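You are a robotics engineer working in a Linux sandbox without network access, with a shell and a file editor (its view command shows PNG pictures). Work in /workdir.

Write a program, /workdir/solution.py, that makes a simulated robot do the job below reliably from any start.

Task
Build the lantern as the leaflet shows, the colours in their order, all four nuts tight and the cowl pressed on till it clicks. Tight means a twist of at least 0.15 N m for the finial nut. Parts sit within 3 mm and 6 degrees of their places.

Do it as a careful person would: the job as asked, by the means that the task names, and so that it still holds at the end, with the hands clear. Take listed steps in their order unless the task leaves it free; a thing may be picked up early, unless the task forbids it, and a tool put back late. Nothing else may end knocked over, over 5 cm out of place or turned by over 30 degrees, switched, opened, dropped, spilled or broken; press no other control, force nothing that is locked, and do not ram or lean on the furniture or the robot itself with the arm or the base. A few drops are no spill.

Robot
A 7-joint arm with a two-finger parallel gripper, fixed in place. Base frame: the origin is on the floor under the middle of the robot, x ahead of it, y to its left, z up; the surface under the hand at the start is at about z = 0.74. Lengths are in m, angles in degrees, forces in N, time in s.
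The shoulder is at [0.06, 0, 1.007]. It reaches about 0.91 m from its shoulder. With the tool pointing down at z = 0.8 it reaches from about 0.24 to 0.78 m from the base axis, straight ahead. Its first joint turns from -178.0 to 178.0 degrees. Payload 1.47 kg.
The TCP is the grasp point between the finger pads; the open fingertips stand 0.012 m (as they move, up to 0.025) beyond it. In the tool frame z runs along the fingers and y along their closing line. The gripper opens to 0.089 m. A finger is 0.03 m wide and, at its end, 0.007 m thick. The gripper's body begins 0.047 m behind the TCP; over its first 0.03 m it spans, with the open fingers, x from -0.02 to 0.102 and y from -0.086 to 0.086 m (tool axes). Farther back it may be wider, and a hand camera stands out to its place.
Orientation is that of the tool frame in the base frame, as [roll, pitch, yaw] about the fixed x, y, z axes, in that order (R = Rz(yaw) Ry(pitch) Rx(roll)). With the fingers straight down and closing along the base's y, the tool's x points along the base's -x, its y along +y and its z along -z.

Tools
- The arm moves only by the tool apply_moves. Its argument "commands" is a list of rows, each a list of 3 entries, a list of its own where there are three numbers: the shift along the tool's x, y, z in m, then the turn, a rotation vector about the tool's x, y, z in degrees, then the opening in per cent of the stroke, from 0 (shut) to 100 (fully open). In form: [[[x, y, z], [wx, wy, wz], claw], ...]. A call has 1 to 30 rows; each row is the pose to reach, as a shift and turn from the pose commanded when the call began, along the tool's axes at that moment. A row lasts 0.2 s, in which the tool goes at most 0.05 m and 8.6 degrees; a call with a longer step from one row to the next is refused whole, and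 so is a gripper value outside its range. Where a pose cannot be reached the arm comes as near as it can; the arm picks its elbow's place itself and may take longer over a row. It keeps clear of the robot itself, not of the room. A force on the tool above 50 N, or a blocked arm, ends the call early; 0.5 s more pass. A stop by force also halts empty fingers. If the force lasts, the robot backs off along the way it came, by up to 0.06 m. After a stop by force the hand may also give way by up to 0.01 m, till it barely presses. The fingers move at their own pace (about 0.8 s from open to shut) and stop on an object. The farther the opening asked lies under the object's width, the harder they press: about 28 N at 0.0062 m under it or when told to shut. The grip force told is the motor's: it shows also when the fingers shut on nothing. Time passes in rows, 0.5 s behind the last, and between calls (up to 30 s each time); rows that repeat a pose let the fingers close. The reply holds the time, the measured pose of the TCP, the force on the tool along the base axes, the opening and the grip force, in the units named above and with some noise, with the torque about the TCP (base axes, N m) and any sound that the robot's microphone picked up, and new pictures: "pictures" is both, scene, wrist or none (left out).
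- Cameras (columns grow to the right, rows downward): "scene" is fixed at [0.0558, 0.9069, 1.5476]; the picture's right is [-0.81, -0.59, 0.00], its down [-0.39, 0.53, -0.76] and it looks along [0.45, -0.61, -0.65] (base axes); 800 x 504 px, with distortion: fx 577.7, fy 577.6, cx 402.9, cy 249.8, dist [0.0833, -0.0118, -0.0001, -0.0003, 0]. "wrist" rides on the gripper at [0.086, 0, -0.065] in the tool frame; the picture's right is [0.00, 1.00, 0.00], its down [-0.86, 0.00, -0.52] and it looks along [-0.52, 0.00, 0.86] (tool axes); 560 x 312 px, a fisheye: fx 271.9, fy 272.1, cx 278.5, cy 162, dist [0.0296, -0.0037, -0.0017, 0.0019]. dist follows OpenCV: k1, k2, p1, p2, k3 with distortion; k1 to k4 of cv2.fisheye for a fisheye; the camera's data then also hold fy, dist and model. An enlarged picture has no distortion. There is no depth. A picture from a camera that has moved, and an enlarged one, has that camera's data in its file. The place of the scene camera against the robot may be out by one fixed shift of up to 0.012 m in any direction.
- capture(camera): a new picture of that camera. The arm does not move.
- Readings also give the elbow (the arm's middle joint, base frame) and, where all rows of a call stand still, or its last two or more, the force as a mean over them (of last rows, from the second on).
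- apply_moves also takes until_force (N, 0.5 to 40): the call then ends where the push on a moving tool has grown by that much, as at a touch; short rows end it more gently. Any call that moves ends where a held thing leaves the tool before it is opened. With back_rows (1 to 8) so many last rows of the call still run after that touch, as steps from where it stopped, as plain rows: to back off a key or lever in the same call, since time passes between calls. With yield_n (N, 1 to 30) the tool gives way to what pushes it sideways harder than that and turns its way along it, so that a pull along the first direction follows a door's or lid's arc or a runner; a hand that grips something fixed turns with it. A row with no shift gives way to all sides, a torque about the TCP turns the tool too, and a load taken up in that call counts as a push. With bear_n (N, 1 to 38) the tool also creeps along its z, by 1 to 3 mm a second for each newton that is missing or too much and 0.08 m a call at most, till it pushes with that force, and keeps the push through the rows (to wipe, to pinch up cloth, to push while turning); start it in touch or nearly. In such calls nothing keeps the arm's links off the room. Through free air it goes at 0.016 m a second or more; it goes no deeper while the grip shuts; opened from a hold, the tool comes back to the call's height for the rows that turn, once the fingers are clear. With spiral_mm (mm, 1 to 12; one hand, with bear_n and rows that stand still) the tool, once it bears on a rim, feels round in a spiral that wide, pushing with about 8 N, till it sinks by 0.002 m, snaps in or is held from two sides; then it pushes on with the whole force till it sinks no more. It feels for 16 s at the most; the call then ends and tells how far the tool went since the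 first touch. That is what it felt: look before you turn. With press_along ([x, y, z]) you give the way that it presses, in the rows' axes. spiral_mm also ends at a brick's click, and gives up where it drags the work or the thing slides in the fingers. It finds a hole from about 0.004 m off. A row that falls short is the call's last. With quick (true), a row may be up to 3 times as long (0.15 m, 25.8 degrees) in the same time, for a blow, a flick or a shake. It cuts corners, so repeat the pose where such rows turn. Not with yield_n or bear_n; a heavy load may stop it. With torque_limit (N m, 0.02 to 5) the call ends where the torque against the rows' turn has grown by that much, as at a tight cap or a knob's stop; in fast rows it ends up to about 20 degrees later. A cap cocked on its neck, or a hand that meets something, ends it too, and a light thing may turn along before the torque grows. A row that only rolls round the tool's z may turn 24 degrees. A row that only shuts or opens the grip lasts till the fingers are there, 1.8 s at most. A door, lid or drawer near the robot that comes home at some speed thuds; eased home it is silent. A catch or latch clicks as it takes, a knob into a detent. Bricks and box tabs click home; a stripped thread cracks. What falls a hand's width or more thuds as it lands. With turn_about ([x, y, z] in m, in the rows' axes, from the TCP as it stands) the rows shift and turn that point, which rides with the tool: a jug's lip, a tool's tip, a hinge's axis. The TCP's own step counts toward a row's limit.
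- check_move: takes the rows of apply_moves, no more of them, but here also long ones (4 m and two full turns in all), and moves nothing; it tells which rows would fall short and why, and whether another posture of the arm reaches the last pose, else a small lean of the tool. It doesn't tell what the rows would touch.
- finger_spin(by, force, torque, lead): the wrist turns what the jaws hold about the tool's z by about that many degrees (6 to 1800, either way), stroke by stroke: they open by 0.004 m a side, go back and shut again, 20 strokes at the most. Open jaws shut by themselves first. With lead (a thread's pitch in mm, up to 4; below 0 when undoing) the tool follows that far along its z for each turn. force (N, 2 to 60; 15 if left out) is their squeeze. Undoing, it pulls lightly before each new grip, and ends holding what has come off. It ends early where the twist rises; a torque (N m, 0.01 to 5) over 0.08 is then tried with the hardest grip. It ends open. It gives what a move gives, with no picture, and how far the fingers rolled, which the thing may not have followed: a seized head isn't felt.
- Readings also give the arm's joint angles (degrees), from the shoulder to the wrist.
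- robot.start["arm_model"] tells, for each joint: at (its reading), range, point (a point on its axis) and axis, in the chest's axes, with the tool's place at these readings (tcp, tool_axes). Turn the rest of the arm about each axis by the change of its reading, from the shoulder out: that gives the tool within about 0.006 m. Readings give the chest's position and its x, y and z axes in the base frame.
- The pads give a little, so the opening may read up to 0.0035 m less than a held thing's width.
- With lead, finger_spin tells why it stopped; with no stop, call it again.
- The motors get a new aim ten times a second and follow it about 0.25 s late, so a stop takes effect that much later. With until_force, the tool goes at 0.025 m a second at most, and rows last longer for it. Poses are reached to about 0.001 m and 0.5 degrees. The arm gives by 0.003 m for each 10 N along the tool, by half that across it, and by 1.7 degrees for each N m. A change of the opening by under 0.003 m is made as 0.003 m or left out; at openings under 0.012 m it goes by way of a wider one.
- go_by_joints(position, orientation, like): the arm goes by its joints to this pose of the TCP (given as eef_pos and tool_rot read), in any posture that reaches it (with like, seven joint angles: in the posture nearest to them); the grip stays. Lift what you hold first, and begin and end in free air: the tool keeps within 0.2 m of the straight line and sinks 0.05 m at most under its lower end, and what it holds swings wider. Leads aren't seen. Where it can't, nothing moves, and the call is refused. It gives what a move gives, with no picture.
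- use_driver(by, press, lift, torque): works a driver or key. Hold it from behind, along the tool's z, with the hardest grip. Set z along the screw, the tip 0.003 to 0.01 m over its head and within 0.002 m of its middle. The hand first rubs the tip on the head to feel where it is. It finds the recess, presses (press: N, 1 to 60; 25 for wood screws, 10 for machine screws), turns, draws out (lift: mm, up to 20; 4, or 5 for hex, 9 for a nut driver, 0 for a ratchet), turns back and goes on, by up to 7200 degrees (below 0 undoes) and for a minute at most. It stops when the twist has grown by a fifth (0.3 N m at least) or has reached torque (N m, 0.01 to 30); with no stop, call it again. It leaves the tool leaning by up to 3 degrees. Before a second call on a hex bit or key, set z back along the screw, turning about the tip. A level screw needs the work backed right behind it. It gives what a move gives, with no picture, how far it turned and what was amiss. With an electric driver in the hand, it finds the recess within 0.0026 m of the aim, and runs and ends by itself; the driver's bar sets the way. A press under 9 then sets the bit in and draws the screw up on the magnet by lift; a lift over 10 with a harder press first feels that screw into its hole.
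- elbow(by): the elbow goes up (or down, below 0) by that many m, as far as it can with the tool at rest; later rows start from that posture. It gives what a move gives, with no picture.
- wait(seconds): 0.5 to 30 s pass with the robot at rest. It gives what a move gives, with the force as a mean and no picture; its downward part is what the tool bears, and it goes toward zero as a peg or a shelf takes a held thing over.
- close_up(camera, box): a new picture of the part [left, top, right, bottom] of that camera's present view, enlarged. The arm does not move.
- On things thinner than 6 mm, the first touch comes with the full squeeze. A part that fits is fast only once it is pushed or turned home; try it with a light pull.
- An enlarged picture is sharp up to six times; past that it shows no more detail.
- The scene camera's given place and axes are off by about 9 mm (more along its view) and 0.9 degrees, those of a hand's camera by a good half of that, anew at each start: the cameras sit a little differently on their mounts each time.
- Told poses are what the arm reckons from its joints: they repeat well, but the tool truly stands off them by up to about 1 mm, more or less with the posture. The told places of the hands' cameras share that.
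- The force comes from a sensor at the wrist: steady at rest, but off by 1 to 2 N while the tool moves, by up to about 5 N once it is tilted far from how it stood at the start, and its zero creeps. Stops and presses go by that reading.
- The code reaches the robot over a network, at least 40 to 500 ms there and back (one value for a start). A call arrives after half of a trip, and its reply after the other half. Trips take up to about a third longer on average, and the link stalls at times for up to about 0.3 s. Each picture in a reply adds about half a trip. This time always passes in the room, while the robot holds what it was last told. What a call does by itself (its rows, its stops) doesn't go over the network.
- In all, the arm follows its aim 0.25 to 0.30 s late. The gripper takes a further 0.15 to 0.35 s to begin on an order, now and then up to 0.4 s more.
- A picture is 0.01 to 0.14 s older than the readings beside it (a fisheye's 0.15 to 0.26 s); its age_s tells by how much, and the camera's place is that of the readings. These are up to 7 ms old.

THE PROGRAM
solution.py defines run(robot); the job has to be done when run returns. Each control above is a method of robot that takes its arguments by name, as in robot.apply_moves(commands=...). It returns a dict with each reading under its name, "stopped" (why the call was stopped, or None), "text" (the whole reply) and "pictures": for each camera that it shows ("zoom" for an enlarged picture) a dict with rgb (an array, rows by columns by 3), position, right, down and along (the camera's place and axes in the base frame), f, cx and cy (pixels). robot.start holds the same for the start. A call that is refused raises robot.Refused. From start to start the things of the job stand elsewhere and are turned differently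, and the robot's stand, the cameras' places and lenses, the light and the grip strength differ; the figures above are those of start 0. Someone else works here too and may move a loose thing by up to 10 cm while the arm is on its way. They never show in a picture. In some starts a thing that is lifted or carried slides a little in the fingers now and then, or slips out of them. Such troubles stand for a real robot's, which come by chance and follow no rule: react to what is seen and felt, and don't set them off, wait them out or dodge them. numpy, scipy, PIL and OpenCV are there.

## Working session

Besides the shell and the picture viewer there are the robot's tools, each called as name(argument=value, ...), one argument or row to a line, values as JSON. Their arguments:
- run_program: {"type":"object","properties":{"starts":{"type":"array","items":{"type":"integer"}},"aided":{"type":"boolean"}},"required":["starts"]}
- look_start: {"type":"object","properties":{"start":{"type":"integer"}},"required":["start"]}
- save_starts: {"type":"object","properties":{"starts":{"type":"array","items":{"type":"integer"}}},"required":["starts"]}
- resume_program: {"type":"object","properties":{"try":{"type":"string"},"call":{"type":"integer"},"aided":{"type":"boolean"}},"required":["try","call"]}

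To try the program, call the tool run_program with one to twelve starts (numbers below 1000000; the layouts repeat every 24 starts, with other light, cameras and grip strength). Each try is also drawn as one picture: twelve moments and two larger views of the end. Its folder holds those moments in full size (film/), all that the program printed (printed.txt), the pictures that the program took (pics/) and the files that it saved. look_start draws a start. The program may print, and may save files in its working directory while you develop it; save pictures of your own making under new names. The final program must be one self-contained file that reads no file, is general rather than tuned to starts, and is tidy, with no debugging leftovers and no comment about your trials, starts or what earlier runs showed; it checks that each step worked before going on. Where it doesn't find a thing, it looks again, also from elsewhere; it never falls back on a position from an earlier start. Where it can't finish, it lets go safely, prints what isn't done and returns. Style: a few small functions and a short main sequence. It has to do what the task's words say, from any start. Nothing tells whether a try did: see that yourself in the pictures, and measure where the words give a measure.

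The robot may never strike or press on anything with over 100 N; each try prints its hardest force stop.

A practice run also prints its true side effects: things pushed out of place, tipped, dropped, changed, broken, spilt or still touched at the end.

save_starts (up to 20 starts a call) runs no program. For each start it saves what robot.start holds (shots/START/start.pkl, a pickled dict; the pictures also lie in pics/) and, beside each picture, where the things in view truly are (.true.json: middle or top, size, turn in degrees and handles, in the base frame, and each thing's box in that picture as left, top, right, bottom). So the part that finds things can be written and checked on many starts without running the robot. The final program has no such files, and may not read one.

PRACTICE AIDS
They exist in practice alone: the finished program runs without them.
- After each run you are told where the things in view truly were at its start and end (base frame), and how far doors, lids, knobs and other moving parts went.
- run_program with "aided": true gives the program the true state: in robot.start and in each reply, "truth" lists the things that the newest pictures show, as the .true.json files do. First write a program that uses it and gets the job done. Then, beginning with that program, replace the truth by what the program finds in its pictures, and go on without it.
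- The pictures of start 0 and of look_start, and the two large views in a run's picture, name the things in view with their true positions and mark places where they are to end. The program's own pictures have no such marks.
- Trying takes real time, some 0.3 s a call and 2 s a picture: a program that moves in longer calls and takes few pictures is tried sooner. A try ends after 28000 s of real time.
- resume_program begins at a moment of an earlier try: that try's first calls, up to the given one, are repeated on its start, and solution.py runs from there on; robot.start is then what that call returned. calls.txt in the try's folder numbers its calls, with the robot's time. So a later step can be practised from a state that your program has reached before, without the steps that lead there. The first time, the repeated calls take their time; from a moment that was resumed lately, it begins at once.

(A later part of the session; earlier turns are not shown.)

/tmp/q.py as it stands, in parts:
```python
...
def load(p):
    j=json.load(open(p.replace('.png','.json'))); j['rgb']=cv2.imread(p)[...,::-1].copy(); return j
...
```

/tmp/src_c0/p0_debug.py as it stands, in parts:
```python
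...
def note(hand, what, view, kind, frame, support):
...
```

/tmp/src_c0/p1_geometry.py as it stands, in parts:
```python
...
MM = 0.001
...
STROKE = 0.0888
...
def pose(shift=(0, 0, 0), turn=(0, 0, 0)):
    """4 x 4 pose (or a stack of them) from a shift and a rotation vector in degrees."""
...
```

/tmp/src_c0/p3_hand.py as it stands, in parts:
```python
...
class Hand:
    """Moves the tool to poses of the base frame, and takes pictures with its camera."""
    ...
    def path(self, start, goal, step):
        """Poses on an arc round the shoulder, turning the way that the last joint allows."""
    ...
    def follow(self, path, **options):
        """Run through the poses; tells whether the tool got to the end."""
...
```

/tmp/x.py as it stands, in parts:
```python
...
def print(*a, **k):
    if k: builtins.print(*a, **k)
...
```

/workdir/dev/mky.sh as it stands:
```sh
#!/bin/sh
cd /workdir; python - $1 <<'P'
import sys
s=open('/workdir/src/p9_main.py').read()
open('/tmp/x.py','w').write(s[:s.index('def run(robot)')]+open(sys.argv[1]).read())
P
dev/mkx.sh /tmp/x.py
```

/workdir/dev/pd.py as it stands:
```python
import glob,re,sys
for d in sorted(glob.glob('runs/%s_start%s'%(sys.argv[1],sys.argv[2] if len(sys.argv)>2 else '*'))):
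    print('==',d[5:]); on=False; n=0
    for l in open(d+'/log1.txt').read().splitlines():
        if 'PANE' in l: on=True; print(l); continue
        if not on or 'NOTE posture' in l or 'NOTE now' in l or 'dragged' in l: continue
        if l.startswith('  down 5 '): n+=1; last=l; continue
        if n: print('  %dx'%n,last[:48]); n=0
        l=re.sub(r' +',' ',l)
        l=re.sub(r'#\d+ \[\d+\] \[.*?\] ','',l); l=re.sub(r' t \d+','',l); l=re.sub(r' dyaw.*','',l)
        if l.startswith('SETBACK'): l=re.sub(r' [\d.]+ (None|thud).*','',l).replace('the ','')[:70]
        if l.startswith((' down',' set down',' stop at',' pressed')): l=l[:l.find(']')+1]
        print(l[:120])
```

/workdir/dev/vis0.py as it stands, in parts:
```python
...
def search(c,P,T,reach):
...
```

```bash
cd /workdir; python dev/pd.py 061 90 | cut -c1-110; python dev/pd.py 061 91 | cut -c1-110
```

```text
== 061_start90
GREEN PANE
 inspect sup 0.78 err [ 0. -0.9 0.4] tilt 0/0
 grasp price 1.9 roll 42 tilt 5 lean 0
 near sup 0.58 err [-0.6 -0.7 0.5] tilt 0/0
SETBACK DROP 7/11
 TRUTH [('green pane', [0.656, 0.319, 0.763], 90)]
 inspect sup 0.72 err [-0.5 -0.2 -0.8] tilt 90/89
 grasp price 137.1 roll -44 tilt -5 lean 91
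 drag 1.6 [28.16 0.68 0.81 16.84 0. ] [ 0.045 -0.07 ]
SETBACK hand cannot get at green pane
 TRUTH [('green pane', [0.656, 0.318, 0.763], 90)]
 inspect sup 0.73 err [ 0.2 -0.4 -1.2] tilt 90/89
 grasp price 137.3 roll -44 tilt -5 lean 91
 drag 2.4 [28.04 0.68 0.81 16.96 0. ] [ 0.044 -0.069]
SETBACK hand cannot get at green pane
 TRUTH [('green pane', [0.656, 0.318, 0.763], 90)]
 inspect sup 0.76 err [-0.3 -0.7 -1.3] tilt 90/91
 grasp price 135.4 roll -44 tilt -5 lean 91
 drag 2.6 [28.05 0.67 0.81 16.95 0. ] [ 0.045 -0.068]
SETBACK hand cannot get at green pane
 TRUTH [('green pane', [0.656, 0.317, 0.763], 90)]
 inspect sup 0.70 err [-0.3 -1.1 -2.4] tilt 90/90
 grasp price 134.9 roll -43 tilt -5 lean 90
 drag 2.9 [28.14 0.68 0.81 16.86 15. ] [ 0.045 -0.067]
SETBACK hand cannot get at green pane
 TRUTH [('green pane', [0.659, 0.307, 0.76], 89)]
 inspect sup 0.87 err [-0.8 -0.9 -1.8] tilt 89/89
 grasp price 138.7 roll -35 tilt -5 lean 91
 drag 1.6 [ 27.1 0.67 0.8 -87.1 0. ] [-0.246 0.051]
SETBACK hand cannot get at green pane
 TRUTH [('green pane', [0.645, 0.311, 0.76], 89)]
 inspect sup 0.89 err [-0.6 -1.3 -1.8] tilt 89/90
 grasp price 138.4 roll -44 tilt 0 lean 90
 drag 0.8 [27.92 0.66 0.8 62.08 0. ] [-0.196 0.047]
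SETBACK arm fell short
 TRUTH [('green pane', [0.592, 0.332, 0.762], 90)]
 inspect sup 0.76 err [-0.9 -1.2 -1.7] tilt 90/90
 grasp price 135.4 roll -55 tilt -20 lean 90
 drag 0.2 [31.92 0.63 0.81 43.08 0. ] [-0.143 0.026]
SETBACK hand cannot get at green pane
 TRUTH [('green pane', [0.593, 0.338, 0.765], 90)]
 inspect sup 0.79 err [-0.2 -0.2 -0.7] tilt 90/89
 grasp price 135.4 roll -54 tilt -15 lean 89
 drag 0.3 [32.38 0.63 0.81 42.62 0. ] [-0.144 0.019]
SETBACK hand cannot get at green pane
 TRUTH [('green pane', [0.591, 0.341, 0.765], 90)]
 inspect sup 0.74 err [ 0.2 -0.7 -0.6] tilt 90/91
 grasp price 135.1 roll -55 tilt -20 lean 89
 drag 0.3 [32.64 0.63 0.81 57.36 0. ] [-0.143 0.017]
SETBACK arm fell short
 LOST the green pane could not be fitted
RED PANE
 inspect sup 0.56 err [ 3.1 -1.7 0.4] tilt 4/0
 grasp price 12.6 roll 43 tilt 25 lean 0
 near sup 0.61 err [ 3.4 -0.1 0.5] tilt 4/0
SETBACK DROP 1/6
 TRUTH [('red pane', [0.591, 0.229, 0.742], 90)]
 inspect sup 0.86 err [-0.2 -0.1 -1.8] tilt 90/88
 grasp price 148.8 roll -134 tilt 45 lean 88
 drag 112.9 [ 23.32 0.58 0.77 171.68 0. ] [-0.142 0.2 ]
SETBACK hand cannot get at red pane
 TRUTH [('red pane', [0.591, 0.229, 0.742], 90)]
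 inspect sup 0.86 err [-0.4 -0.7 -1.1] tilt 90/89
 grasp price 144.9 roll -133 tilt 45 lean 91
 drag 112.9 [ 23.28 0.58 0.77 171.72 0. ] [-0.142 0.165]
SETBACK hand cannot get at red pane
 TRUTH [('red pane', [0.591, 0.229, 0.742], 90)]
 inspect sup 0.92 err [-0.1 -0.2 -1.4] tilt 90/91
 grasp price 149.5 roll -134 tilt 45 lean 89
 drag 112.9 [ 23.32 0.58 0.77 171.68 0. ] [-0.142 0.2 ]
SETBACK hand cannot get at red pane
 TRUTH [('red pane', [0.591, 0.229, 0.742], 90)]
 inspect sup 0.92 err [-0.3 -0.2 -1.4] tilt 90/91
 grasp price 148.1 roll -134 tilt 45 lean 89
 drag 112.9 [ 23.32 0.58 0.77 171.68 0. ] [-0.142 0.2 ]
SETBACK hand cannot get at red pane
 TRUTH [('red pane', [0.591, 0.229, 0.742], 90)]
 inspect sup 0.90 err [-0.2 -0.2 -1.6] tilt 90/91
 grasp price 148.9 roll -134 tilt 45 lean 89
 drag 112.9 [ 23.32 0.58 0.77 171.68 0. ] [-0.142 0.2 ]
SETBACK hand cannot get at red pane
 TRUTH [('red pane', [0.591, 0.229, 0.742], 90)]
 inspect sup 0.90 err [-0.2 -0.1 -1.8] tilt 90/91
 grasp price 148.7 roll -134 tilt 45 lean 89
 drag 112.9 [ 23.32 0.58 0.77 171.68 0. ] [-0.142 0.2 ]
SETBACK hand cannot get at red pane
 TRUTH [('red pane', [0.591, 0.229, 0.742], 90)]
 inspect sup 0.87 err [-0.3 -0. -1.6] tilt 90/91
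 grasp price 148.7 roll -134 tilt 45 lean 89
 drag 112.9 [ 23.34 0.58 0.77 171.66 0. ] [-0.142 0.2 ]
SETBACK hand cannot get at red pane
 TRUTH [('red pane', [0.591, 0.229, 0.742], 90)]
 inspect sup 0.92 err [-0.1 -0.1 -1.5] tilt 90/91
 grasp price 149.2 roll -134 tilt 45 lean 89
 drag 112.9 [ 23.32 0.58 0.77 171.68 0. ] [-0.142 0.2 ]
SETBACK hand cannot get at red pane
 TRUTH [('red pane', [0.591, 0.229, 0.742], 90)]
 inspect sup 0.86 err [-0.2 -0.3 -1.7] tilt 90/91
 grasp price 148.5 roll -134 tilt 45 lean 89
 drag 112.9 [ 23.31 0.58 0.77 171.69 0. ] [-0.142 0.2 ]
SETBACK hand cannot get at red pane
 LOST the red pane could not be fitted
YELLOW PANE
 inspect sup 0.52 err [-0.4 -0.3 0.4] tilt 0/0
 grasp price 0.1 roll 34 tilt 0 lean 0
 near sup 0.52 err [-0.4 1.4 0.3] tilt 0/0
SETBACK DROP 4/10
 TRUTH [('yellow pane', [0.586, 0.197, 0.746], 90)]
 inspect sup 0.84 err [-1.4 0.6 -1.1] tilt 90/90
 grasp price 131.2 roll -23 tilt -20 lean 90
 drag 112.9 [ 20.64 0.56 0.77 -170.64 0. ] [-0.136 0.231]
SETBACK hand cannot get at yellow pane
 TRUTH [('yellow pane', [0.586, 0.197, 0.746], 90)]
 inspect sup 0.93 err [-1.6 0.5 -1. ] tilt 90/90
 grasp price 131.4 roll -23 tilt -20 lean 90
 drag 112.9 [ 20.64 0.56 0.77 -170.64 0. ] [-0.136 0.231]
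SETBACK hand cannot get at yellow pane
 TRUTH [('yellow pane', [0.586, 0.197, 0.746], 90)]
 inspect sup 0.85 err [-1.5 0.6 -0.8] tilt 90/90
 grasp price 131.5 roll -23 tilt -20 lean 90
 drag 112.9 [ 20.64 0.56 0.77 -170.64 0. ] [-0.136 0.231]
SETBACK hand cannot get at yellow pane
 TRUTH [('yellow pane', [0.586, 0.197, 0.746], 90)]
 inspect sup 0.81 err [-0.7 0.7 -1.3] tilt 90/89
 grasp price 132.9 roll -23 tilt -20 lean 91
 drag 112.9 [ 20.62 0.56 0.77 -170.62 0. ] [-0.137 0.231]
SETBACK hand cannot get at yellow pane
 TRUTH [('yellow pane', [0.586, 0.197, 0.746], 90)]
 inspect sup 0.95 err [-1.6 0.4 -0.9] tilt 90/89
 grasp price 132.0 roll -23 tilt -20 lean 89
 drag 112.9 [ 20.63 0.56 0.77 -170.63 0. ] [-0.136 0.231]
SETBACK hand cannot get at yellow pane
 TRUTH [('yellow pane', [0.586, 0.197, 0.746], 90)]
 inspect sup 0.89 err [-2. 0.5 -0.9] tilt 90/90
 grasp price 131.6 roll -23 tilt -20 lean 90
 drag 112.9 [ 20.65 0.56 0.77 -170.65 0. ] [-0.135 0.231]
SETBACK hand cannot get at yellow pane
 TRUTH [('yellow pane', [0.586, 0.197, 0.746], 90)]
 inspect sup 0.88 err [-1.6 0.7 -0.9] tilt 90/90
 grasp price 130.9 roll -23 tilt -20 lean 90
 drag 112.9 [ 20.66 0.56 0.77 -170.66 0. ] [-0.136 0.231]
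SETBACK hand cannot get at yellow pane
 TRUTH [('yellow pane', [0.586, 0.197, 0.746], 90)]
 inspect sup 0.89 err [-1.2 0.2 -0.6] tilt 90/91
 grasp price 132.2 roll -23 tilt -20 lean 91
 drag 112.9 [ 20.6 0.56 0.77 -170.6 0. ] [-0.136 0.232]
SETBACK hand cannot get at yellow pane
 TRUTH [('yellow pane', [0.586, 0.197, 0.746], 90)]
 inspect sup 0.93 err [-1.7 0.3 -1.1] tilt 90/89
 grasp price 132.4 roll -23 tilt -20 lean 89
 drag 112.9 [ 20.62 0.56 0.77 -170.62 0. ] [-0.136 0.232]
SETBACK hand cannot get at yellow pane
 LOST the yellow pane could not be fitted
BLUE PANE
 inspect sup 0.81 err [-0.3 -0.5 0.4] tilt 0/0
 grasp price 3.6 roll 40 tilt 15 lean 0
 near sup 0.46 err [-1. -0.7 0.6] tilt 0/0
SETBACK DROP 0/7
 TRUTH [('blue pane', [0.552, 0.02, 0.742], 90)]
 inspect sup 0.89 err [-0.9 0.2 -0.8] tilt 90/89
 grasp price 46.1 roll -105 tilt -30 lean 89
 near sup 0.82 err [-0.2 0.6 -0.6] tilt 90/90
SETBACK fingers met something at blue pane
 TRUTH [('blue pane', [0.552, 0.02, 0.742], 90)]
 inspect sup 0.90 err [-0.8 0.2 -0.4] tilt 90/91
 grasp price 44.8 roll -105 tilt -30 lean 89
 near sup 0.79 err [-0.2 0.6 -0.7] tilt 90/90
SETBACK fingers met something at blue pane
 TRUTH [('blue pane', [0.552, 0.02, 0.742], 90)]
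 inspect sup 0.92 err [-0.7 0. -0.2] tilt 90/91
 grasp price 44.1 roll -105 tilt -30 lean 89
 near sup 0.74 err [-0.2 0.3 -0.6] tilt 90/90
SETBACK fingers met something at blue pane
 TRUTH [('blue pane', [0.552, 0.02, 0.742], 90)]
 inspect sup 0.90 err [-0.7 -0. -0.6] tilt 90/89
 grasp price 46.0 roll -105 tilt -30 lean 89
 near sup 0.77 err [-0.2 0.3 -0.5] tilt 90/90
SETBACK fingers met something at blue pane
 TRUTH [('blue pane', [0.552, 0.02, 0.742], 90)]
 inspect sup 0.90 err [-0.7 0. -0.7] tilt 90/91
 grasp price 45.5 roll -105 tilt -30 lean 89
 near sup 0.73 err [-0.1 0.5 -0.5] tilt 90/90
SETBACK fingers met something at blue pane
 TRUTH [('blue pane', [0.552, 0.02, 0.742], 90)]
 inspect sup 0.89 err [-0.7 0. -0.3] tilt 90/91
 grasp price 44.8 roll -105 tilt -30 lean 89
 near sup 0.69 err [-0.3 0.4 -0.3] tilt 90/90
SETBACK fingers met something at blue pane
 TRUTH [('blue pane', [0.552, 0.02, 0.742], 90)]
 inspect sup 0.92 err [-0.8 0. -0.6] tilt 90/91
 grasp price 44.8 roll -105 tilt -30 lean 89
 near sup 0.80 err [-0.1 0.5 -0.5] tilt 90/90
SETBACK fingers met something at blue pane
 TRUTH [('blue pane', [0.552, 0.02, 0.742], 90)]
 inspect sup 0.93 err [-0.8 -0.1 -0.5] tilt 90/91
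 grasp price 44.6 roll -105 tilt -30 lean 89
 near sup 0.81 err [-0.4 0.8 -0.4] tilt 90/90
 seat price 18.9 [ 25.33 0.47 0.88 -25.32 59.78]
 down 6 [-0. 1.4 2.3 -0.2 0.1 0. ]
 down 12 [-1. 1.7 -8.4 0.2 0.4 -0.1]
 pressed -9.4 [-0.7, -0.3, -0.2]
SETBACK blue pane is not at its seat
 TRUTH [('blue pane', [0.544, 0.126, 0.747], 85)]
 inspect sup 0.77 err [-0.7 0.6 -0.7] tilt 85/85
 grasp price 41.7 roll -101 tilt -30 lean 95
 near sup 0.73 err [-0.6 1.3 -0.5] tilt 85/95
 seat price 27.6 [ 25.22 0.47 0.88 -25.21 64.95]
 down 6 [0.3 0.2 7.7 0. 0.2 0.1]
 down 12 [-0.7 0.5 5.8 0. 1. 0.2]
 hold sup 0.76 err [ 0.7 -0.7 -2.4] tilt 178/1
 held change [ 3.1 0.1 -3.9 0. -1.5 -0. ] 0.0827
 down 6 [-0.5 0.3 2.9 -0.1 0.5 0.2]
 down 12 [-1.4 1.1 1.1 0.1 1.4 0.5]
 pressed -9.1 [-0.6, 0.1, -0.3]
SETBACK blue pane is not at its seat
 LOST the blue pane could not be fitted
== 061_start91
GREEN PANE
 inspect sup 0.74 err [-0.2 -0.9 0.1] tilt 0/0
 grasp price 0.8 roll 57 tilt 0 lean 0
 near sup 0.60 err [-0.1 -0.4 -0. ] tilt 0/0
SETBACK DROP 2/14
 TRUTH [('green pane', [0.469, 0.41, 0.822], 0)]
 inspect sup 0.63 err [-11.4 -5.4 -19.9] tilt 0/0
 grasp price 2.1 roll 38 tilt 0 lean 0
 near sup 0.17 err [ -9.5 -6.2 -19.9] tilt 0/0
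SETBACK green pane has been moved
 TRUTH [('green pane', [0.469, 0.41, 0.822], 0)]
 inspect sup 0.38 err [ -8.3 25.8 -19.9] tilt 0/0
 grasp price 0.6 roll 36 tilt 0 lean 0
 near sup 0.14 err [ -5.5 25.3 -19.9] tilt 0/0
SETBACK green pane has been moved
 TRUTH [('green pane', [0.469, 0.41, 0.822], 0)]
 inspect sup 0.36 err [ -8.5 21.8 -19.9] tilt 0/0
 grasp price 0.7 roll 36 tilt 0 lean 0
 near sup 0.10 err [ -5. 21.6 -19.9] tilt 0/0
SETBACK green pane has been moved
 TRUTH [('green pane', [0.469, 0.41, 0.822], 0)]
 inspect sup 0.60 err [-11.4 -5.4 -19.9] tilt 0/0
 grasp price 2.0 roll 38 tilt 0 lean 0
 near sup 0.18 err [ -9.2 -5.3 -19.9] tilt 0/0
SETBACK green pane has been moved
 TRUTH [('green pane', [0.469, 0.41, 0.822], 0)]
 inspect sup 0.43 err [-10. 11. -19.9] tilt 0/0
 grasp price 0.9 roll 37 tilt 0 lean 0
 near sup 0.16 err [ -6.3 10.8 -19.9] tilt 0/0
SETBACK green pane has been moved
 TRUTH [('green pane', [0.469, 0.41, 0.822], 0)]
 inspect sup 0.42 err [ -9.4 13.4 -19.9] tilt 0/0
 grasp price 0.9 roll 37 tilt 0 lean 0
 near sup 0.13 err [ -6.2 13.2 -19.9] tilt 0/0
SETBACK green pane has been moved
 TRUTH [('green pane', [0.469, 0.41, 0.822], 0)]
 inspect sup 0.60 err [-10.1 4.4 -19.9] tilt 0/0
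 grasp price 1.0 roll 37 tilt 0 lean 0
 near sup 0.14 err [ -6.8 2.7 -19.8] tilt 0/0
SETBACK green pane has been moved
 TRUTH [('green pane', [0.469, 0.41, 0.822], 0)]
 inspect sup 0.42 err [ -8.6 25.8 -19.9] tilt 0/0
 grasp price 0.6 roll 36 tilt 0 lean 0
 near sup 0.14 err [ -5.3 25.6 -19.9] tilt 0/0
SETBACK green pane has been moved
 TRUTH [('green pane', [0.469, 0.41, 0.822], 0)]
 inspect sup 0.36 err [ -8.2 21.8 -19.9] tilt 0/0
 grasp price 0.7 roll 36 tilt 0 lean 0
 near sup 0.12 err [ -5.5 21.6 -19.9] tilt 0/0
SETBACK green pane has been moved
 LOST the green pane could not be fitted
RED PANE
 inspect sup 0.74 err [ 0.1 -0. 0.1] tilt 0/0
 grasp price 1.5 roll 62 tilt 0 lean 0
 near sup 0.59 err [ 0.1 -0.3 0.1] tilt 0/0
SETBACK DROP 1/6
 TRUTH [('red pane', [0.606, 0.489, 0.761], 68)]
 inspect sup 0.33 err [-13.3 -25.5 56.9] tilt 68/31
 grasp price 9.4 roll -28 tilt 5 lean 31
 near sup 0.29 err [-12.3 -25.2 56.9] tilt 68/32
SETBACK red pane was not gripped
 TRUTH [('red pane', [0.606, 0.489, 0.761], 68)]
 inspect sup 0.84 err [-0. 0.1 -1.4] tilt 68/67
 grasp price 62.1 roll -30 tilt 20 lean 113
 near sup 0.82 err [-0.2 0.3 -0.5] tilt 68/112
 park 34.5 lean 90 [-39.32 0.53 0.75 -50.68 42.43]
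 set down [-11.5 -0.1 -0.2 0.1 0. -0.1]
 inspect sup 0.84 err [ 0.6 0.1 -1.2] tilt 90/89
 grasp price 25.2 roll -58 tilt -30 lean 89
 near sup 0.49 err [ 0.6 1.6 -1.1] tilt 90/90
 seat price 17.2 [ 28.06 0.53 0.88 -28.07 60.06]
 down 6 [ 0.9 1.2 -10.4 0.2 -0.3 0.4]
 stop at 0.6 [0.0, -1.2, 0.7]
 pressed 0.6 [-0.4, -2.0, 4.4]
 DONE
YELLOW PANE
 inspect sup 0.75 err [ 0.3 -0.2 0.1] tilt 0/0
 grasp price 0.4 roll 55 tilt 0 lean 0
 near sup 0.55 err [0.5 0.2 0. ] tilt 0/0
SETBACK DROP 3/14
 TRUTH [('yellow pane', [0.518, 0.344, 0.756], 92)]
 inspect sup 0.51 err [ 0.5 -0.6 -0.8] tilt 92/93
 grasp price 137.6 roll -24 tilt -20 lean 93
 drag 7.0 [ 36.83 0.57 0.8 -126.83 0. ] [ 0.17 -0.08]
SETBACK hand cannot get at yellow pane
 TRUTH [('yellow pane', [0.693, 0.301, 0.753], 100)]
 inspect sup 0.78 err [ 0.5 0.6 -1.2] tilt 100/78
 grasp price 60.1 roll 22 tilt 0 lean 78
 near sup 0.05 err [ -4.5 -15. -0.1] tilt 97/79
SETBACK yellow pane has been moved
 TRUTH [('yellow pane', [0.698, 0.317, 0.752], 97)]
 inspect sup 0.75 err [ 0.9 0.3 -1.6] tilt 97/81
 grasp price 100.0 roll 13 tilt 0 lean 81
 drag 1.5 [26.45 0.72 0.79 3.55 15. ] [-0.011 -0.09 ]
SETBACK arm fell short
 TRUTH [('yellow pane', [0.71, 0.248, 0.753], 102)]
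 inspect sup 0.77 err [ 0.5 -0. -1.1] tilt 102/76
 grasp price 60.0 roll 17 tilt 0 lean 76
 near sup 0.62 err [-0.3 -0.4 -0.8] tilt 102/78
SETBACK fingers met something at yellow pane
 TRUTH [('yellow pane', [0.71, 0.248, 0.753], 102)]
 inspect sup 0.77 err [ 0.5 -0.1 -0.9] tilt 102/76
 grasp price 60.0 roll 17 tilt 0 lean 76
 near sup 0.55 err [-0.4 -0.3 -0.9] tilt 102/78
SETBACK fingers met something at yellow pane
 TRUTH [('yellow pane', [0.71, 0.248, 0.753], 102)]
 inspect sup 0.76 err [ 0.5 -0. -0.8] tilt 102/76
 grasp price 60.0 roll 17 tilt 0 lean 76
 near sup 0.62 err [-0.6 -0.3 -0.9] tilt 102/78
SETBACK fingers met something at yellow pane
 TRUTH [('yellow pane', [0.71, 0.248, 0.753], 102)]
 inspect sup 0.71 err [ 0.4 0.1 -0.6] tilt 102/77
 grasp price 60.0 roll 17 tilt 0 lean 77
 near sup 0.61 err [-0.5 -0.3 -0.9] tilt 102/78
SETBACK fingers met something at yellow pane
 TRUTH [('yellow pane', [0.71, 0.248, 0.753], 102)]
 inspect sup 0.78 err [ 0.4 0.1 -1.1] tilt 102/76
 grasp price 60.0 roll 17 tilt 0 lean 76
 near sup 0.62 err [-0.3 -0.1 -0.9] tilt 102/78
SETBACK fingers met something at yellow pane
 TRUTH [('yellow pane', [0.71, 0.248, 0.753], 102)]
 inspect sup 0.74 err [ 0.6 -0.2 -1. ] tilt 102/77
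 grasp price 60.0 roll 17 tilt 0 lean 77
 near sup 0.64 err [-0.1 -0.1 -0.8] tilt 102/78
SETBACK fingers met something at yellow pane
 LOST the yellow pane could not be fitted
BLUE PANE
 inspect sup 0.67 err [4.1 0.5 0.1] tilt 4/0
 grasp price 0.7 roll 60 tilt 0 lean 0
 near sup 0.54 err [ 3.9 1.5 -0. ] tilt 4/0
SETBACK DROP 2/7
 TRUTH [('blue pane', [0.452, 0.248, 0.742], 90)]
 inspect sup 0.84 err [ 0.4 -0.2 -0.6] tilt 90/89
 grasp price 152.9 roll 51 tilt 45 lean 91
 drag 113.2 [ 32.27 0.46 0.77 177.73 0. ] [ 0.02 -0.165]
SETBACK hand cannot get at blue pane
 TRUTH [('blue pane', [0.452, 0.248, 0.742], 90)]
 inspect sup 0.88 err [ 0.6 -0.4 -0.5] tilt 90/90
 grasp price 154.1 roll 51 tilt 45 lean 90
 drag 113.2 [ 32.24 0.46 0.77 177.76 0. ] [ 0.02 -0.165]
SETBACK hand cannot get at blue pane
 TRUTH [('blue pane', [0.452, 0.248, 0.742], 90)]
 inspect sup 0.91 err [ 0.6 -0.1 -0.4] tilt 90/90
 grasp price 154.7 roll 51 tilt 45 lean 90
 drag 113.2 [ 32.27 0.46 0.77 177.73 0. ] [ 0.02 -0.165]
SETBACK hand cannot get at blue pane
 TRUTH [('blue pane', [0.452, 0.248, 0.742], 90)]
 inspect sup 0.83 err [ 0.8 -0.1 -0.5] tilt 90/90
 grasp price 154.6 roll 51 tilt 45 lean 90
 drag 113.2 [ 32.26 0.46 0.77 177.74 0. ] [ 0.019 -0.165]
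SETBACK hand cannot get at blue pane
 TRUTH [('blue pane', [0.452, 0.248, 0.742], 90)]
 inspect sup 0.86 err [ 0.8 -0.1 -0.8] tilt 90/90
 grasp price 154.0 roll 51 tilt 45 lean 90
 drag 113.2 [ 32.25 0.46 0.77 177.75 0. ] [ 0.019 -0.165]
SETBACK hand cannot get at blue pane
 TRUTH [('blue pane', [0.452, 0.248, 0.742], 90)]
 inspect sup 0.91 err [ 0.6 -0.2 -0.5] tilt 90/90
 grasp price 154.6 roll 51 tilt 45 lean 90
 drag 113.2 [ 32.26 0.46 0.77 177.74 0. ] [ 0.02 -0.165]
SETBACK hand cannot get at blue pane
 TRUTH [('blue pane', [0.452, 0.248, 0.742], 90)]
 inspect sup 0.85 err [ 0.5 -0.2 -0.5] tilt 90/90
 grasp price 154.1 roll 51 tilt 45 lean 90
 drag 113.2 [ 32.26 0.46 0.77 177.74 0. ] [ 0.02 -0.165]
SETBACK hand cannot get at blue pane
 TRUTH [('blue pane', [0.452, 0.248, 0.742], 90)]
 inspect sup 0.86 err [ 0.6 -0.1 -0.5] tilt 90/90
 grasp price 154.9 roll 51 tilt 45 lean 90
 drag 113.2 [ 32.27 0.46 0.77 177.73 0. ] [ 0.02 -0.165]
SETBACK hand cannot get at blue pane
 TRUTH [('blue pane', [0.452, 0.248, 0.742], 90)]
 inspect sup 0.91 err [ 0.6 -0.1 -0.4] tilt 90/91
 grasp price 153.5 roll 51 tilt 45 lean 91
 drag 113.2 [ 32.27 0.46 0.77 177.73 0. ] [ 0.02 -0.165]
SETBACK hand cannot get at blue pane
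 LOST the blue pane could not be fitted
```

```bash
cd /workdir && cat > dev/pd.py <<'P'
import glob,re,sys
for d in sorted(glob.glob('runs/%s_start%s'%(sys.argv[1],sys.argv[2] if len(sys.argv)>2 else '*'))):
    print('==',d[5:]); on=False; tries=[]; cur=[]
    def flush():
        global tries
        last=None; n=0
        for t in tries+[None]:
            key=t and re.sub(r'[-\d. ]+','',t)
            if key==last and key: n+=1; continue
            if n: print('    ..x%d'%n)
            n=0; last=key
            if t: print('   ',t[:230])
        tries=[]
    for l in open(d+'/log1.txt').read().splitlines():
        if re.match('^[A-Z ]+$',l) and 'DONE' not in l and 'LEAN' not in l:
            flush(); on=len(sys.argv)>3 or 'PANE' in l; cur=[]
            if on: print(l)
            continue
        if not on: continue
        l=re.sub(r' +',' ',l).replace('[ ','[').strip(); w=l.split()
        if not w: continue
        if w[0]=='TRUTH': m=re.search(r'(\[[-\d., ]+\]), (\d+)',l); cur.append(m[1].replace(' ','')+m[2] if m else '?')
        elif w[0] in('inspect','near'):
            m=re.search(r'err \[(.*?)\]',l); e=m and max(abs(float(x)) for x in m[1].split()); cur.append('%s %s e%s'%(w[0][:4],re.search(r'sup (\S+)',l)[1],e))
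        elif w[0]=='grasp': cur.append('g%s r%s t%s l%s'%(w[2],w[4],w[6],w[8]))
        elif w[0]=='drag': cur.append('drag %s %s'%(w[1],l[l.rindex('['):]))
        elif w[0] in('park','pressed'): cur.append(w[0]+' '+w[1])
        elif w[0]=='seat': cur.append('seat '+w[2])
        elif w[0]=='down' and w[1]!='5': cur.append('d%s %s'%(w[1],w[4]))
        elif w[0]=='down': cur.append('x') 
        elif w[0]=='SETBACK':
            t=re.sub(r' [\d.]+ (None|thud|click|snap).*','',l)[8:].replace('the ','')[:40]
            tries.append(t if 'DROP' in t else ' | '.join(cur+[t])); cur=[]
        elif w[0] in('DONE','LOST'): tries.append(' | '.join(cur+[w[0]])); cur=[]
    flush()
P
python dev/pd.py 061 92; python dev/pd.py 061 93; grep -n "find" runs/061_start91/log2.txt | tail -8;  grep -n "find" runs/061_start91/log2.txt | head -20
```

```text
== 061_start92
GREEN PANE
    DROP 3/13
    [0.593,0.271,0.822]0 | insp 0.22 e42.7 | green pane is not where it was seen
    ..x1
    [0.593,0.271,0.822]0 | insp 0.26 e42.1 | g12.6 r-25 t-5 l34 | near 0.01 e42.1 | green pane has been moved
    [0.593,0.271,0.822]0 | insp 0.21 e33.7 | green pane is not where it was seen
    [0.593,0.271,0.822]0 | insp 0.26 e40.8 | g15.0 r-25 t-5 l33 | near 0.00 e40.8 | green pane has been moved
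    [0.593,0.271,0.822]0 | insp 0.24 e38.8 | green pane is not where it was seen
    ..x2
    [0.593,0.271,0.822]0 | insp 0.26 e42.8 | g11.5 r-26 t-5 l34 | near 0.00 e42.8 | green pane has been moved
    LOST
RED PANE
    DROP 0/6
    [0.72,0.207,0.742]90 | insp 0.89 e0.4 | g61.4 r-72 t0 l90 | near 0.62 e0.8 | park 30.0 | insp 0.95 e0.2 | g40.9 r-3 t-30 l89 | near 0.72 e0.3 | seat 22.0 | d6 -11.9 | pressed -0.4 | DONE
YELLOW PANE
    DROP 2/13
    [0.435,0.157,0.742]90 | insp 0.84 e0.8 | g20.9 r-83 t60 l88 | near 0.47 e0.5 | seat 6.4 | d6 54. | d12 -7.7 | pressed -0.3 | DONE
BLUE PANE
    DROP 0/7
    [0.626,0.134,0.8]90 | insp 0.80 e0.8 | g121.5 r-96 t55 l90 | drag 23.3 [0.161 -0.091] | hand cannot get at blue pane
    ..x3
    [0.618,0.144,0.778]90 | insp 0.38 e4.5 | blue pane is not where it was seen
    [0.618,0.144,0.778]90 | insp 0.76 e0.5 | g104.1 r69 t-25 l90 | drag 143.9 [0.169 -0.101] | hand cannot get at blue pane
    ..x3
    LOST
== 061_start93
GREEN PANE
    DROP 6/11
    [0.089,0.58,0.762]90 | insp 0.83 e0.7 | g113.0 r174 t0 l90 | drag 4.2 [0.069 0.078] | hand cannot get at green pane
    ..x8
    LOST
RED PANE
    DROP 5/23
    [0.194,0.638,0.742]90 | insp 0.80 e0.1 | g74.1 r-73 t25 l93 | near 0.66 e0.7 | red pane was not gripped
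    [0.196,0.616,0.742]90 | insp 0.71 e1.1 | g82.9 r-82 t10 l93 | near 0.72 e0.9 | fingers met something at red pane
    ..x4
    [0.196,0.616,0.742]90 | insp 0.80 e0.7 | g123.9 r-82 t10 l91 | drag 0.1 [-0.001 0.043] | hand cannot get at red pane
    [0.197,0.657,0.742]90 | insp 0.82 e1.0 | g62.4 r-86 t15 l91 | near 0.64 e1.0 | fingers met something at red pane
    ..x1
    LOST
YELLOW PANE
    DROP 4/11
    [0.073,0.449,0.76]90 | insp 0.85 e0.7 | g100.4 r-19 t0 l90 | drag 0.0 [-0.022 -0.078] | hand cannot get at yellow pane
    [0.063,0.417,0.742]90 | insp 0.87 e1.9 | g18.1 r140 t-30 l91 | near 0.41 e0.6 | seat 11.2 | d6 -10.2 | pressed 0.2 | DONE
BLUE PANE
    DROP 9/23
    [0.079,0.464,0.76]90 | insp 0.84 e0.9 | g113.0 r175 t0 l91 | drag 0.2 [-0.028 -0.093] | hand cannot get at blue pane
    ..x1
    [0.066,0.419,0.759]109 | insp 0.83 e0.3 | g60.0 r-10 t0 l110 | near 0.70 e0.5 | park 31.9 | insp 0.94 e2.9 | g28.7 r-2 t60 l89 | arm does not get there
    [-0.346,0.371,0.742]90 | insp 0.91 e2.7 | g28.5 r-2 t60 l90 | arm does not get there
    ..x5
    LOST
1475:  find nut 0.61 [ 0.532 -0.181  0.   ] lean 0
1476:  find nut 0.46 [0.38  0.279 0.   ] lean 0
1506:  find roof 0.87 [0.496 0.627 0.   ] lean 0
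1507:  find cowl 0.90 [ 0.444 -0.137  0.   ] lean 0
1508:  find nut 0.85 [ 0.312 -0.033  0.   ] lean 0
1509:  find nut 0.71 [ 0.692 -0.201  0.   ] lean 0
1510:  find nut 0.58 [ 0.532 -0.181  0.   ] lean 0
1511:  find nut 0.42 [0.376 0.271 0.   ] lean 0
19:  find base 0.83 [0.5   0.251 0.   ] lean 0
20:  find leaflet 0.63 [0.728 0.551 0.   ] lean 0
38:  find post 0.67 [ 0.576 -0.061  0.   ] lean 0
39:  find post 0.63 [ 0.592 -0.005  0.   ] lean 0
40:  find post 0.62 [0.616 0.115 0.   ] lean 0
41:  find post 0.60 [0.604 0.055 0.   ] lean 0
42:  find blue pane 0.49 [0.512 0.439 0.   ] lean 0
43:  find green pane 0.46 [0.464 0.427 0.   ] lean 0
44:  find red pane 0.50 [0.56  0.455 0.   ] lean 0
45:  find yellow pane 0.49 [0.412 0.415 0.   ] lean 0
46:  find roof 0.76 [0.496 0.627 0.   ] lean 0
47:  find socket 0.88 [0.364 0.283 0.   ] lean 0
48:  find cowl 0.89 [ 0.444 -0.137  0.   ] lean 0
49:  find candle 0.99 [0.412 0.039 0.   ] lean 0
50:  find nut 0.85 [ 0.312 -0.033  0.   ] lean 0
51:  find nut 0.84 [ 0.532 -0.177  0.   ] lean 0
52:  find nut 0.70 [ 0.692 -0.201  0.   ] lean 0
53:  find nut 0.67 [0.62  0.191 0.   ] lean 0
191:  find green pane 0.22 [0.46  0.411 0.   ] lean 0
192:  find roof 0.76 [0.496 0.627 0.   ] lean 0
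```

```bash
cd /workdir && cat dev/slips.py | head -30; ls runs | cut -d_ -f1 | uniq -c | tr '\n' ' '; grep -H "slipped\|fallen off" runs/*/printed.txt | sed 's/.*runs.//; s/printed.txt.//' | sed 's/.*the \(.*\) has slipped.*/\1/' | sort | uniq -c | sort -rn | head -20
```

```text
import glob,re,sys
lo=int(sys.argv[1]) if len(sys.argv)>1 else 0
for d in sorted(glob.glob('runs/*_start*')):
    if int(d.split('/')[1][:3])<lo: continue
    try: L=open(d+'/log1.txt').read().splitlines()
    except Exception: continue
    cur=''
    for i,l in enumerate(L):
        if re.match(r'^[A-Z ]+$',l): cur=l.lower()
        if l.startswith('SETBACK') and ('left the tool' in l or 'slipped' in l or 'fallen off' in l):
            tr=[x for x in L[i:i+12] if 'TRUTH' in x]
            t=re.findall(r"\[([-\d., ]+)\], (\d+)",tr[0]) if tr else []
            print(d[5:],cur,re.sub(r' +',' ',l[l.rfind(' t '):]),'|',[(a.split(', ')[2],b) for a,b in t])
      1 003       1 004       1 005       1 006       1 007       7 008       3 009       2 010       1 011       1 012       1 013       1 014       1 015       1 016       1 017       1 018       1 019       1 020       1 021       1 022       1 023       4 024       1 025       8 026      12 027       1 028       1 029       1 030       1 031       1 032       2 033       8 034       1 035       1 036       1 037       1 038       1 039      10 040       8 041       2 042       4 043       4 044       4 045      10 046       1 047       1 048       1 049       6 050       4 051      12 052       1 053       1 054       1 055       1 056       6 057       4 058      12 059       5 060       4 061 
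```

```bash
cd /workdir && grep -h -B3 "SETBACK the fingers met" runs/061_start9[013]/log2.txt | grep "move\|SETBACK" | cut -c1-150 | awk 'NR%12<4' | head -24; grep -h "NOTE out of" runs/061_start93/log1.txt | head -3 | cut -c1-300
```

```text
    move [548.2 -19.  770. ] [-2.2, -2.5, 2.2] 0.0889 stopped in row 12: the force on the tool changed by as much as was asked; the commanded po 
SETBACK the fingers met something at the blue pane 0.0889 None t 1722 [548. -19. 770.] None
    move [547.9 -18.3 769.9] [-1.5, -1.4, 2.1] 0.0889 stopped in row 12: the force on the tool changed by as much as was asked; the commanded po 
SETBACK the fingers met something at the blue pane 0.0889 None t 1958 [548. -19. 770.] None
    move [547.1 -18.8 769.9] [-1.9, -2.1, 0.3] 0.0884 stopped in row 12: the force on the tool changed by as much as was asked; the commanded po 
SETBACK the fingers met something at the blue pane 0.0884 None t 2003 [547. -19. 770.] None
    move [687.7 231.  772.7] [2.7, 1.5, -1.3] 0.0887 stopped in row 12: the force on the tool changed by as much as was asked; the commanded po 
SETBACK the fingers met something at the yellow pane 0.0887 None t 1426 [687. 231. 771.] None
    move [687.4 229.9 771. ] [2.8, 1.8, -0.3] 0.0887 stopped in row 12: the force on the tool changed by as much as was asked; the commanded po 
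SETBACK the fingers met something at the yellow pane 0.0887 None t 1480 [687. 230. 771.] None
    move [223.6 615.3 773. ] [-0.5, -0.4, 0.4] 0.0888 stopped in row 9: the force on the tool changed by as much as was asked; the commanded pos 
SETBACK the fingers met something at the red pane 0.0888 None t 1129 [222. 616. 773.] None
    move [224.  659.2 769.2] [-0.7, -0.5, 1.6] 0.0891 stopped in row 11: the force on the tool changed by as much as was asked; the commanded po 
SETBACK the fingers met something at the red pane 0.0891 None t 1240 [224. 659. 769.] None
    move [224.8 653.5 762.4] [-0.1, -1.2, 1.4] 0.0898 stopped in row 11: the force on the tool changed by as much as was asked; the commanded po 
  NOTE out of reach, approached as far as the arm can: row 8 (row 8: the arm would meet the robot's body; short by 0.02 m and 4.0 degrees)|joints allow a turn about the tool's z of: [0.0, -220.0]|chest posit [-5.7, 46.7, 143.8, 132.9, -34.2, 65.0, 21.0]
  NOTE out of reach, approached as far as the arm can: row 10 (row 10: the arm would meet the robot's body; short by 0.024 m and 2.0 degrees)|joints allow a turn about the tool's z of: [0.0, -220.0]|chest po [25.6, 58.0, 132.4, 126.4, -54.4, 79.4, 39.2]
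  NOTE out of reach, approached as far as the arm can: row 11 (row 11: the arm would meet the robot's body; short by 0.011 m and 1.0 degrees)|joints allow a turn about the tool's z of: [20.0, -120.0]|chest p [-8.9, 53.5, 147.1, 136.9, -38.3, 69.6, 30.0]
```

```bash
cd /workdir && python dev/slips.py | cut -c1-150 | grep -v "^06[01]"; head -5 runs/059_start123/printed.txt
```

```text
013_start9 post e | []
024_start9 post  t 130 [614. 1. 908.] [ 0. -0. 46.] | [('0.818', '0'), ('0.818', '0'), ('0.818', '0'), ('0.818', '0')]
026_start10 cowl  t 1577 [502. -69. 875.] [ -0. -0. 109.] | [('0.753', '0')]
026_start14 nut  t 753 [535. 22. 956.] [ 31. 84. 190.] | [('0.749', '0'), ('0.749', '0'), ('0.749', '0'), ('0.875', '0')]
026_start33 nut  t 509 [ 483. -284. 962.] [ 59. -386. 191.] | [('0.749', '0'), ('0.749', '180'), ('0.749', '0'), ('0.749', '0')]
026_start33 nut  t 1200 [ 727. -144. 880.] [ -3. 0. 113.] | [('0.875', '0'), ('0.878', '90'), ('0.749', '0'), ('0.875', '0')]
027_start20 post  t 198 [ 620. -110. 1027.] [ 2. 6. 165.] | [('0.807', '0'), ('0.75', '90'), ('0.818', '0'), ('0.818', '0')]
027_start25 roof  t 525 [495. 697. 991.] [ -3. -14. 190.] | [('0.766', '0')]
027_start27 post  t 136 [627. -11. 907.] [-1. 0. 45.] | [('0.818', '0'), ('0.818', '0'), ('0.818', '0'), ('0.818', '0')]
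027_start27 post  t 222 [ 615. -130. 907.] [-0. 1. 45.] | [('0.818', '0'), ('0.807', '0'), ('0.818', '0'), ('0.818', '0')]
027_start27 roof  t 524 [590. 581. 887.] [-1. -2. 87.] | [('0.766', '0')]
027_start27 nut  t 602 [384. -57. 903.] [ -1. 0. 136.] | [('0.749', '0'), ('0.749', '0'), ('0.749', '0'), ('0.749', '0')]
033_start5   righted t | [('0.753', '90'), ('0.749', '0'), ('0.749', '0'), ('0.749', '0')]
034_start15 nut  t 890 [ 650. -207. 829.] [ 1. 0. 61.] | [('0.749', '0'), ('0.749', '0'), ('0.875', '0'), ('0.749', '0')]
034_start20 nut  t 549 [567. 15. 957.] [102. 89. 191.] | [('0.749', '0'), ('0.749', '0'), ('0.749', '0'), ('0.749', '0')]
034_start20 nut  t 597 [ 525. -100. 828.] [-0. 0. 62.] | [('0.749', '0'), ('0.749', '0'), ('0.749', '0'), ('0.749', '0')]
034_start21 socket  t 73 [200. 683. 924.] [ -4. -19. 153.] | [('0.75', '0')]
034_start25 yellow pane  t 405 [348. 517. 891.] [-0. -0. 46.] | [('0.802', '0')]
040_start12 cowl  t 1399 [660. 7. 956.] [ 72. 228. 189.] | [('0.753', '0')]
040_start48 yellow pane  t 404 [499. 315. 891.] [-1. -0. 45.] | [('0.802', '0')]
040_start52 post  t 366 [ 737. -282. 910.] [-0. 0. 44.] | [('0.807', '0'), ('0.807', '0'), ('0.807', '0'), ('0.818', '0')]
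041_start21 post  t 172 [489. 555. 909.] [-0. 0. 46.] | [('0.807', '0'), ('0.818', '0'), ('0.818', '0'), ('0.818', '0')]
041_start21 roof  t 495 [-216. 510. 886.] [-0. -1. 91.] | [('0.766', '0')]
041_start21 roof  t 558 [-91. 541. 986.] [125. 32. 190.] | [('0.782', '10')]
041_start45 post  t 149 [ 299. 552. 1027.] [-127. 4. 165.] | [('0.793', '0'), ('0.818', '0'), ('0.818', '0'), ('0.818', '0')]
041_start45 post  t 323 [ 268. 468. 1032.] [-339. -103. 165.] | [('0.807', '0'), ('0.807', '0'), ('0.807', '0'), ('0.793', '0')]
041_start56 nut  t 744 [432. 166. 918.] [ -1. -0. 148.] | [('0.749', '180'), ('0.875', '0'), ('0.749', '0'), ('0.749', '0')]
045_start62 post  t 402 [618. -5. 824.] [ 0. -1. 44.] | [('0.807', '0'), ('0.807', '0'), ('0.768', '111'), ('0.807', '0')]
045_start70 socket  t 78 [435. 22. 890.] [ -1. 0. 119.] | [('0.75', '0')]
045_start70 socket  t 83 [436. 22. 796.] [-1. 0. 26.] | [('0.75', '0')]
046_start21 nut  t 1235 [481. 689. 880.] [ 0. -0. 110.] | [('0.749', '0'), ('0.875', '0'), ('0.875', '0'), ('0.875', '0')]
046_start71 roof  t 434 [453. 519. 888.] [-0. 0. 92.] | [('0.766', '0')]
046_start73 roof  t 505 [501. 711. 888.] [-1. -1. 87.] | [('0.766', '0')]
046_start77 red pane  t 311 [603. 484. 895.] [ 0. 0. 45.] | [('0.802', '0')]
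046_start77 nut  t 506 [ 369. -149. 815.] [-1. 1. 48.] | [('0.749', '0'), ('0.749', '0'), ('0.749', '0'), ('0.749', '0')]
046_start78 nut  t 1005 [ 445. -344. 898.] [ -0. 0. 130.] | [('0.749', '0'), ('0.875', '0'), ('0.749', '0'), ('0.875', '0')]
051_start82 post  t 234 [ 651. -149. 907.] [-0. 0. 45.] | [('0.807', '0'), ('0.807', '0'), ('0.807', '0'), ('0.818', '0')]
057_start85 post  t 514 [703. -36. 907.] [-0. 0. 45.] | [('0.807', '0'), ('0.807', '0'), ('0.818', '0'), ('0.818', '0')]
057_start85 post  t 632 [710. -96. 908.] [-1. 0. 45.] | [('0.807', '0'), ('0.807', '0'), ('0.807', '0'), ('0.818', '0')]
057_start86 post  t 129 [ 648. 148. 1027.] [-43. 136. 164.] | [('0.818', '0'), ('0.818', '0'), ('0.818', '0'), ('0.818', '0')]
057_start86 green pane  t 1373 [430. 421. 892.] [-1. 1. 45.] | [('0.802', '0')]
058_start85 post  t 252 [ 502. 126. 1027.] [-208. 222. 164.] | [('0.807', '0'), ('0.807', '0'), ('0.807', '0'), ('0.793', '0')]
058_start86 post  t 210 [ 565. 225. 1026.] [-125. 152. 165.] | [('0.818', '0'), ('0.793', '0'), ('0.807', '0'), ('0.807', '0')]
058_start86 yellow pane  t 623 [ 495. 209. 1024.] [ 113. -208. 177.] | [('0.753', '94')]
Setback with the green pane: the arm was stopped: stopped in row 5: the held thing left the tool; the commanded pose is now the measured one
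Setback with the green pane: the hand cannot get at the green pane
Setback with the green pane: the green pane is not where it was seen
Setback with the green pane: the green pane is not where it was seen
Setback with the green pane: the green pane is not where it was seen
```

```bash
cd /workdir && grep -n -B7 -m1 "SETBACK the fingers met" runs/061_start90/log2.txt | cut -c1-220; grep -m1 -A12 '"blue pane"' shots/0/pics/*scene.true.json shots/0/*.true.json 2>/dev/null | tr -d ' \n' | cut -c1-400; echo; grep -c . runs/061_start90/calls.txt; python - <<'P'
import re
L=open('/workdir/runs/061_start90/calls.txt').read().splitlines()
for l in L:
    m=re.search(r'\b(171[5-9]|172[0-3])\b',l)
    if m: print(l[:160])
P
```

```text
1474-    lean 89 heading -97 weight 17.0 [0.69 0.89]
1475-  inspect #346 [886] [557.1  69.8 740.7] sup 0.89 t 1714 err [-0.9  0.2 -0.8] tilt 90/89 dyaw -89.9
1476-  grasp price 46.1 roll -105 tilt -30 lean 89
1477-    move [544.6 -34.5 798. ] [-0.4, -1.7, -0.5] 0.0889  
1478-    miss [-0.6  -0.13 -0.24  0.1   0.2   0.  ]
1479-  near #348 [888] [557.8  70.2 741.4] sup 0.82 t 1719 err [-0.2  0.6 -0.6] tilt 90/90 dyaw -89.9
1480-    move [548.2 -19.  770. ] [-2.2, -2.5, 2.2] 0.0889 stopped in row 12: the force on the tool changed by as much as was asked; the commanded po 
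1481:SETBACK the fingers met something at the blue pane 0.0889 None t 1722 [548. -19. 770.] None
shots/0/pics/000_scene.true.json:{"time_s":0.0,"things":[{"name":"candlesocket","centre":[0.415,0.31,0.75],"size":[0.045,0.045,0.02],"yaw":-162.0,"tilt":0,"foot_top_z":[0.74,0.76],"box":[423,330,449,356]},{"name":"votivecandle","centre":[0.429,-0.065,0.767],"size":[0.037,0.037,0.054],"yaw":36.0,"tilt":0,"foot_top_z":[0.74,0.794],"box":[515,217,535,242]},{"name":"cornerpost","centre":[0.768,0.061,0

1154
887 1719.2 s apply_moves
888 1719.3 s close_up
889 1722.5 s apply_moves
890 1723.5 s apply_moves
```

```bash
cd /workdir && python - <<'P'
import json
for t in json.load(open('shots/0/pics/000_scene.true.json'))['things']:
    if 'pane' in t['name']: print(t); break
P
cat > dev/e27.py <<'P'
def run(robot):
    hand = Hand.__new__(Hand); hand.robot=robot; hand.heard=""; hand.note(robot.start); hand.aim=hand.pose.copy(); hand.opening=STROKE; hand.load=None
    frame = None
    print(hand.pose.round(4), [t for t in robot.start.get("truth") or [] if "blue" in t["name"]])
    start=hand.aim.copy()
    for k in range(34,52,2):
        hand.follow([hand.aim]+hand.path(hand.aim,start@pose((0,0,k*MM)),0.01)+[start@pose((0,0,k*MM))]*3)
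        print(k,(hand.pose[:3,3]*1000).round(1),hand.reply["wrist_force"],hand.reply["torque"],hand.width)
        if norm(hand.reply["wrist_force"])>8: break
    r=robot.capture(camera="wrist")
    r=robot.close_up(camera="wrist",box=[120,120,440,312])
    x=r.get("truth"); print([t for t in x or [] if "blue" in t["name"]])
P
dev/mky.sh dev/e27.py && echo ok
```

```text
{'name': 'blue pane', 'centre': [0.599, 0.33, 0.802], 'size': [0.083, 0.004, 0.1], 'yaw': -81.0, 'tilt': 0, 'foot_top_z': [0.752, 0.852], 'box': [334, 255, 361, 316]}
ok
```

resume_program(
  try="061_start90",
  call=888,
  aided=true,
)

```text
start 90: the program ran to its end; ended at 1727 s after 6 calls; force stops 0; side effects: lantern block is still touched; lantern green was dropped, not set down; lantern yellow was dropped, not set down; lantern blue was dropped, not set down; lantern red was dropped, not set down; picture: runs/062_start90/film.png
truly, at the start (base frame, m): candle socket middle [0.407, 0.152, 0.75], turned -177.0 degrees; votive candle middle [0.438, -0.269, 0.767], turned 115.0 degrees; corner post middle [0.638, 0.039, 0.818], turned -89.0 degrees; blue pane middle [0.673, 0.39, 0.802], turned -103.0 degrees; corner post middle [0.639, -0.021, 0.818], turned -89.0 degrees; yellow pane middle [0.575, 0.412, 0.802], turned -103.0 degrees; corner post middle [0.64, -0.081, 0.818], turned -89.0 degrees; red pane middle [0.722, 0.379, 0.802], turned -103.0 degrees; corner post middle [0.641, -0.141, 0.818], turned -89.0 degrees; green pane middle [0.624, 0.401, 0.802], turned -103.0 degrees; lantern roof middle [0.591, 0.592, 0.766], turned 118.0 degrees; finial nut middle [0.672, 0.132, 0.749], turned -159.0 degrees; finial nut middle [0.498, 0.044, 0.749],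 turned -163.0 degrees; finial nut middle [0.425, -0.061, 0.749], turned 34.0 degrees; finial nut middle [0.754, -0.079, 0.749], turned -44.0 degrees; chimney cowl middle [0.448, -0.121, 0.753], turned 114.0 degrees
truly, at the end (base frame, m): candle socket middle [0.407, 0.152, 0.75], turned -177.0 degrees; votive candle middle [0.438, -0.269, 0.767], turned 115.0 degrees; corner post middle [0.348, 0.286, 0.812], turned -27.0 degrees; blue pane middle [0.552, 0.02, 0.742], turned -7.0 degrees; corner post middle [0.434, 0.328, 0.807], turned 113.0 degrees; yellow pane middle [0.586, 0.197, 0.746], turned 90.0 degrees; corner post middle [0.389, 0.2, 0.807], turned 116.0 degrees; red pane middle [0.591, 0.229, 0.742], turned -17.0 degrees; corner post middle [0.475, 0.241, 0.807], turned 25.0 degrees; green pane middle [0.596, 0.336, 0.762], turned 69.0 degrees; lantern roof middle [0.591, 0.592, 0.766], turned 118.0 degrees; finial nut middle [0.672, 0.132, 0.749], turned -159.0 degrees; finial nut middle [0.498, 0.044, 0.749], turned -163.0 degrees; finial nut middle [0.425, -0.061, 0.749], turned 34.0 degrees; finial nut middle [0.754, -0.079, 0.749], turned -44.0 degrees; chimney cowl middle [0.448, -0.121, 0.753], turned 114.0 degrees
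[[-0.1058 -0.9924  0.0623  0.5445]
 [-0.8613  0.1227  0.4931 -0.0347]
 [-0.497  -0.0015 -0.8678  0.7977]
 [ 0.      0.      0.      1.    ]] [{'name': 'blue pane', 'centre': [0.552, 0.02, 0.742], 'size': [0.083, 0.004, 0.1], 'yaw': -7.0, 'tilt': 90, 'foot_top_z': [0.74, 0.744]}]
34 [547.1 -18.5 770. ] [-1.8, -2.8, 3.2] [0.27, -0.3, -0.09] 0.0889
36 [548.  -18.3 769.3] [-1.7, -3.4, 4.8] [0.28, -0.38, -0.12] 0.0892
38 [549.2 -18.  768.8] [-1.7, -3.9, 6.5] [0.24, -0.46, -0.17] 0.0897
40 [550.  -18.  768.3] [-0.9, -4.6, 8.3] [0.25, -0.57, -0.19] 0.09
[{'name': 'blue pane', 'centre': [0.552, 0.02, 0.742], 'size': [0.083, 0.004, 0.1], 'yaw': -7.0, 'tilt': 90, 'foot_top_z': [0.74, 0.744]}]
```

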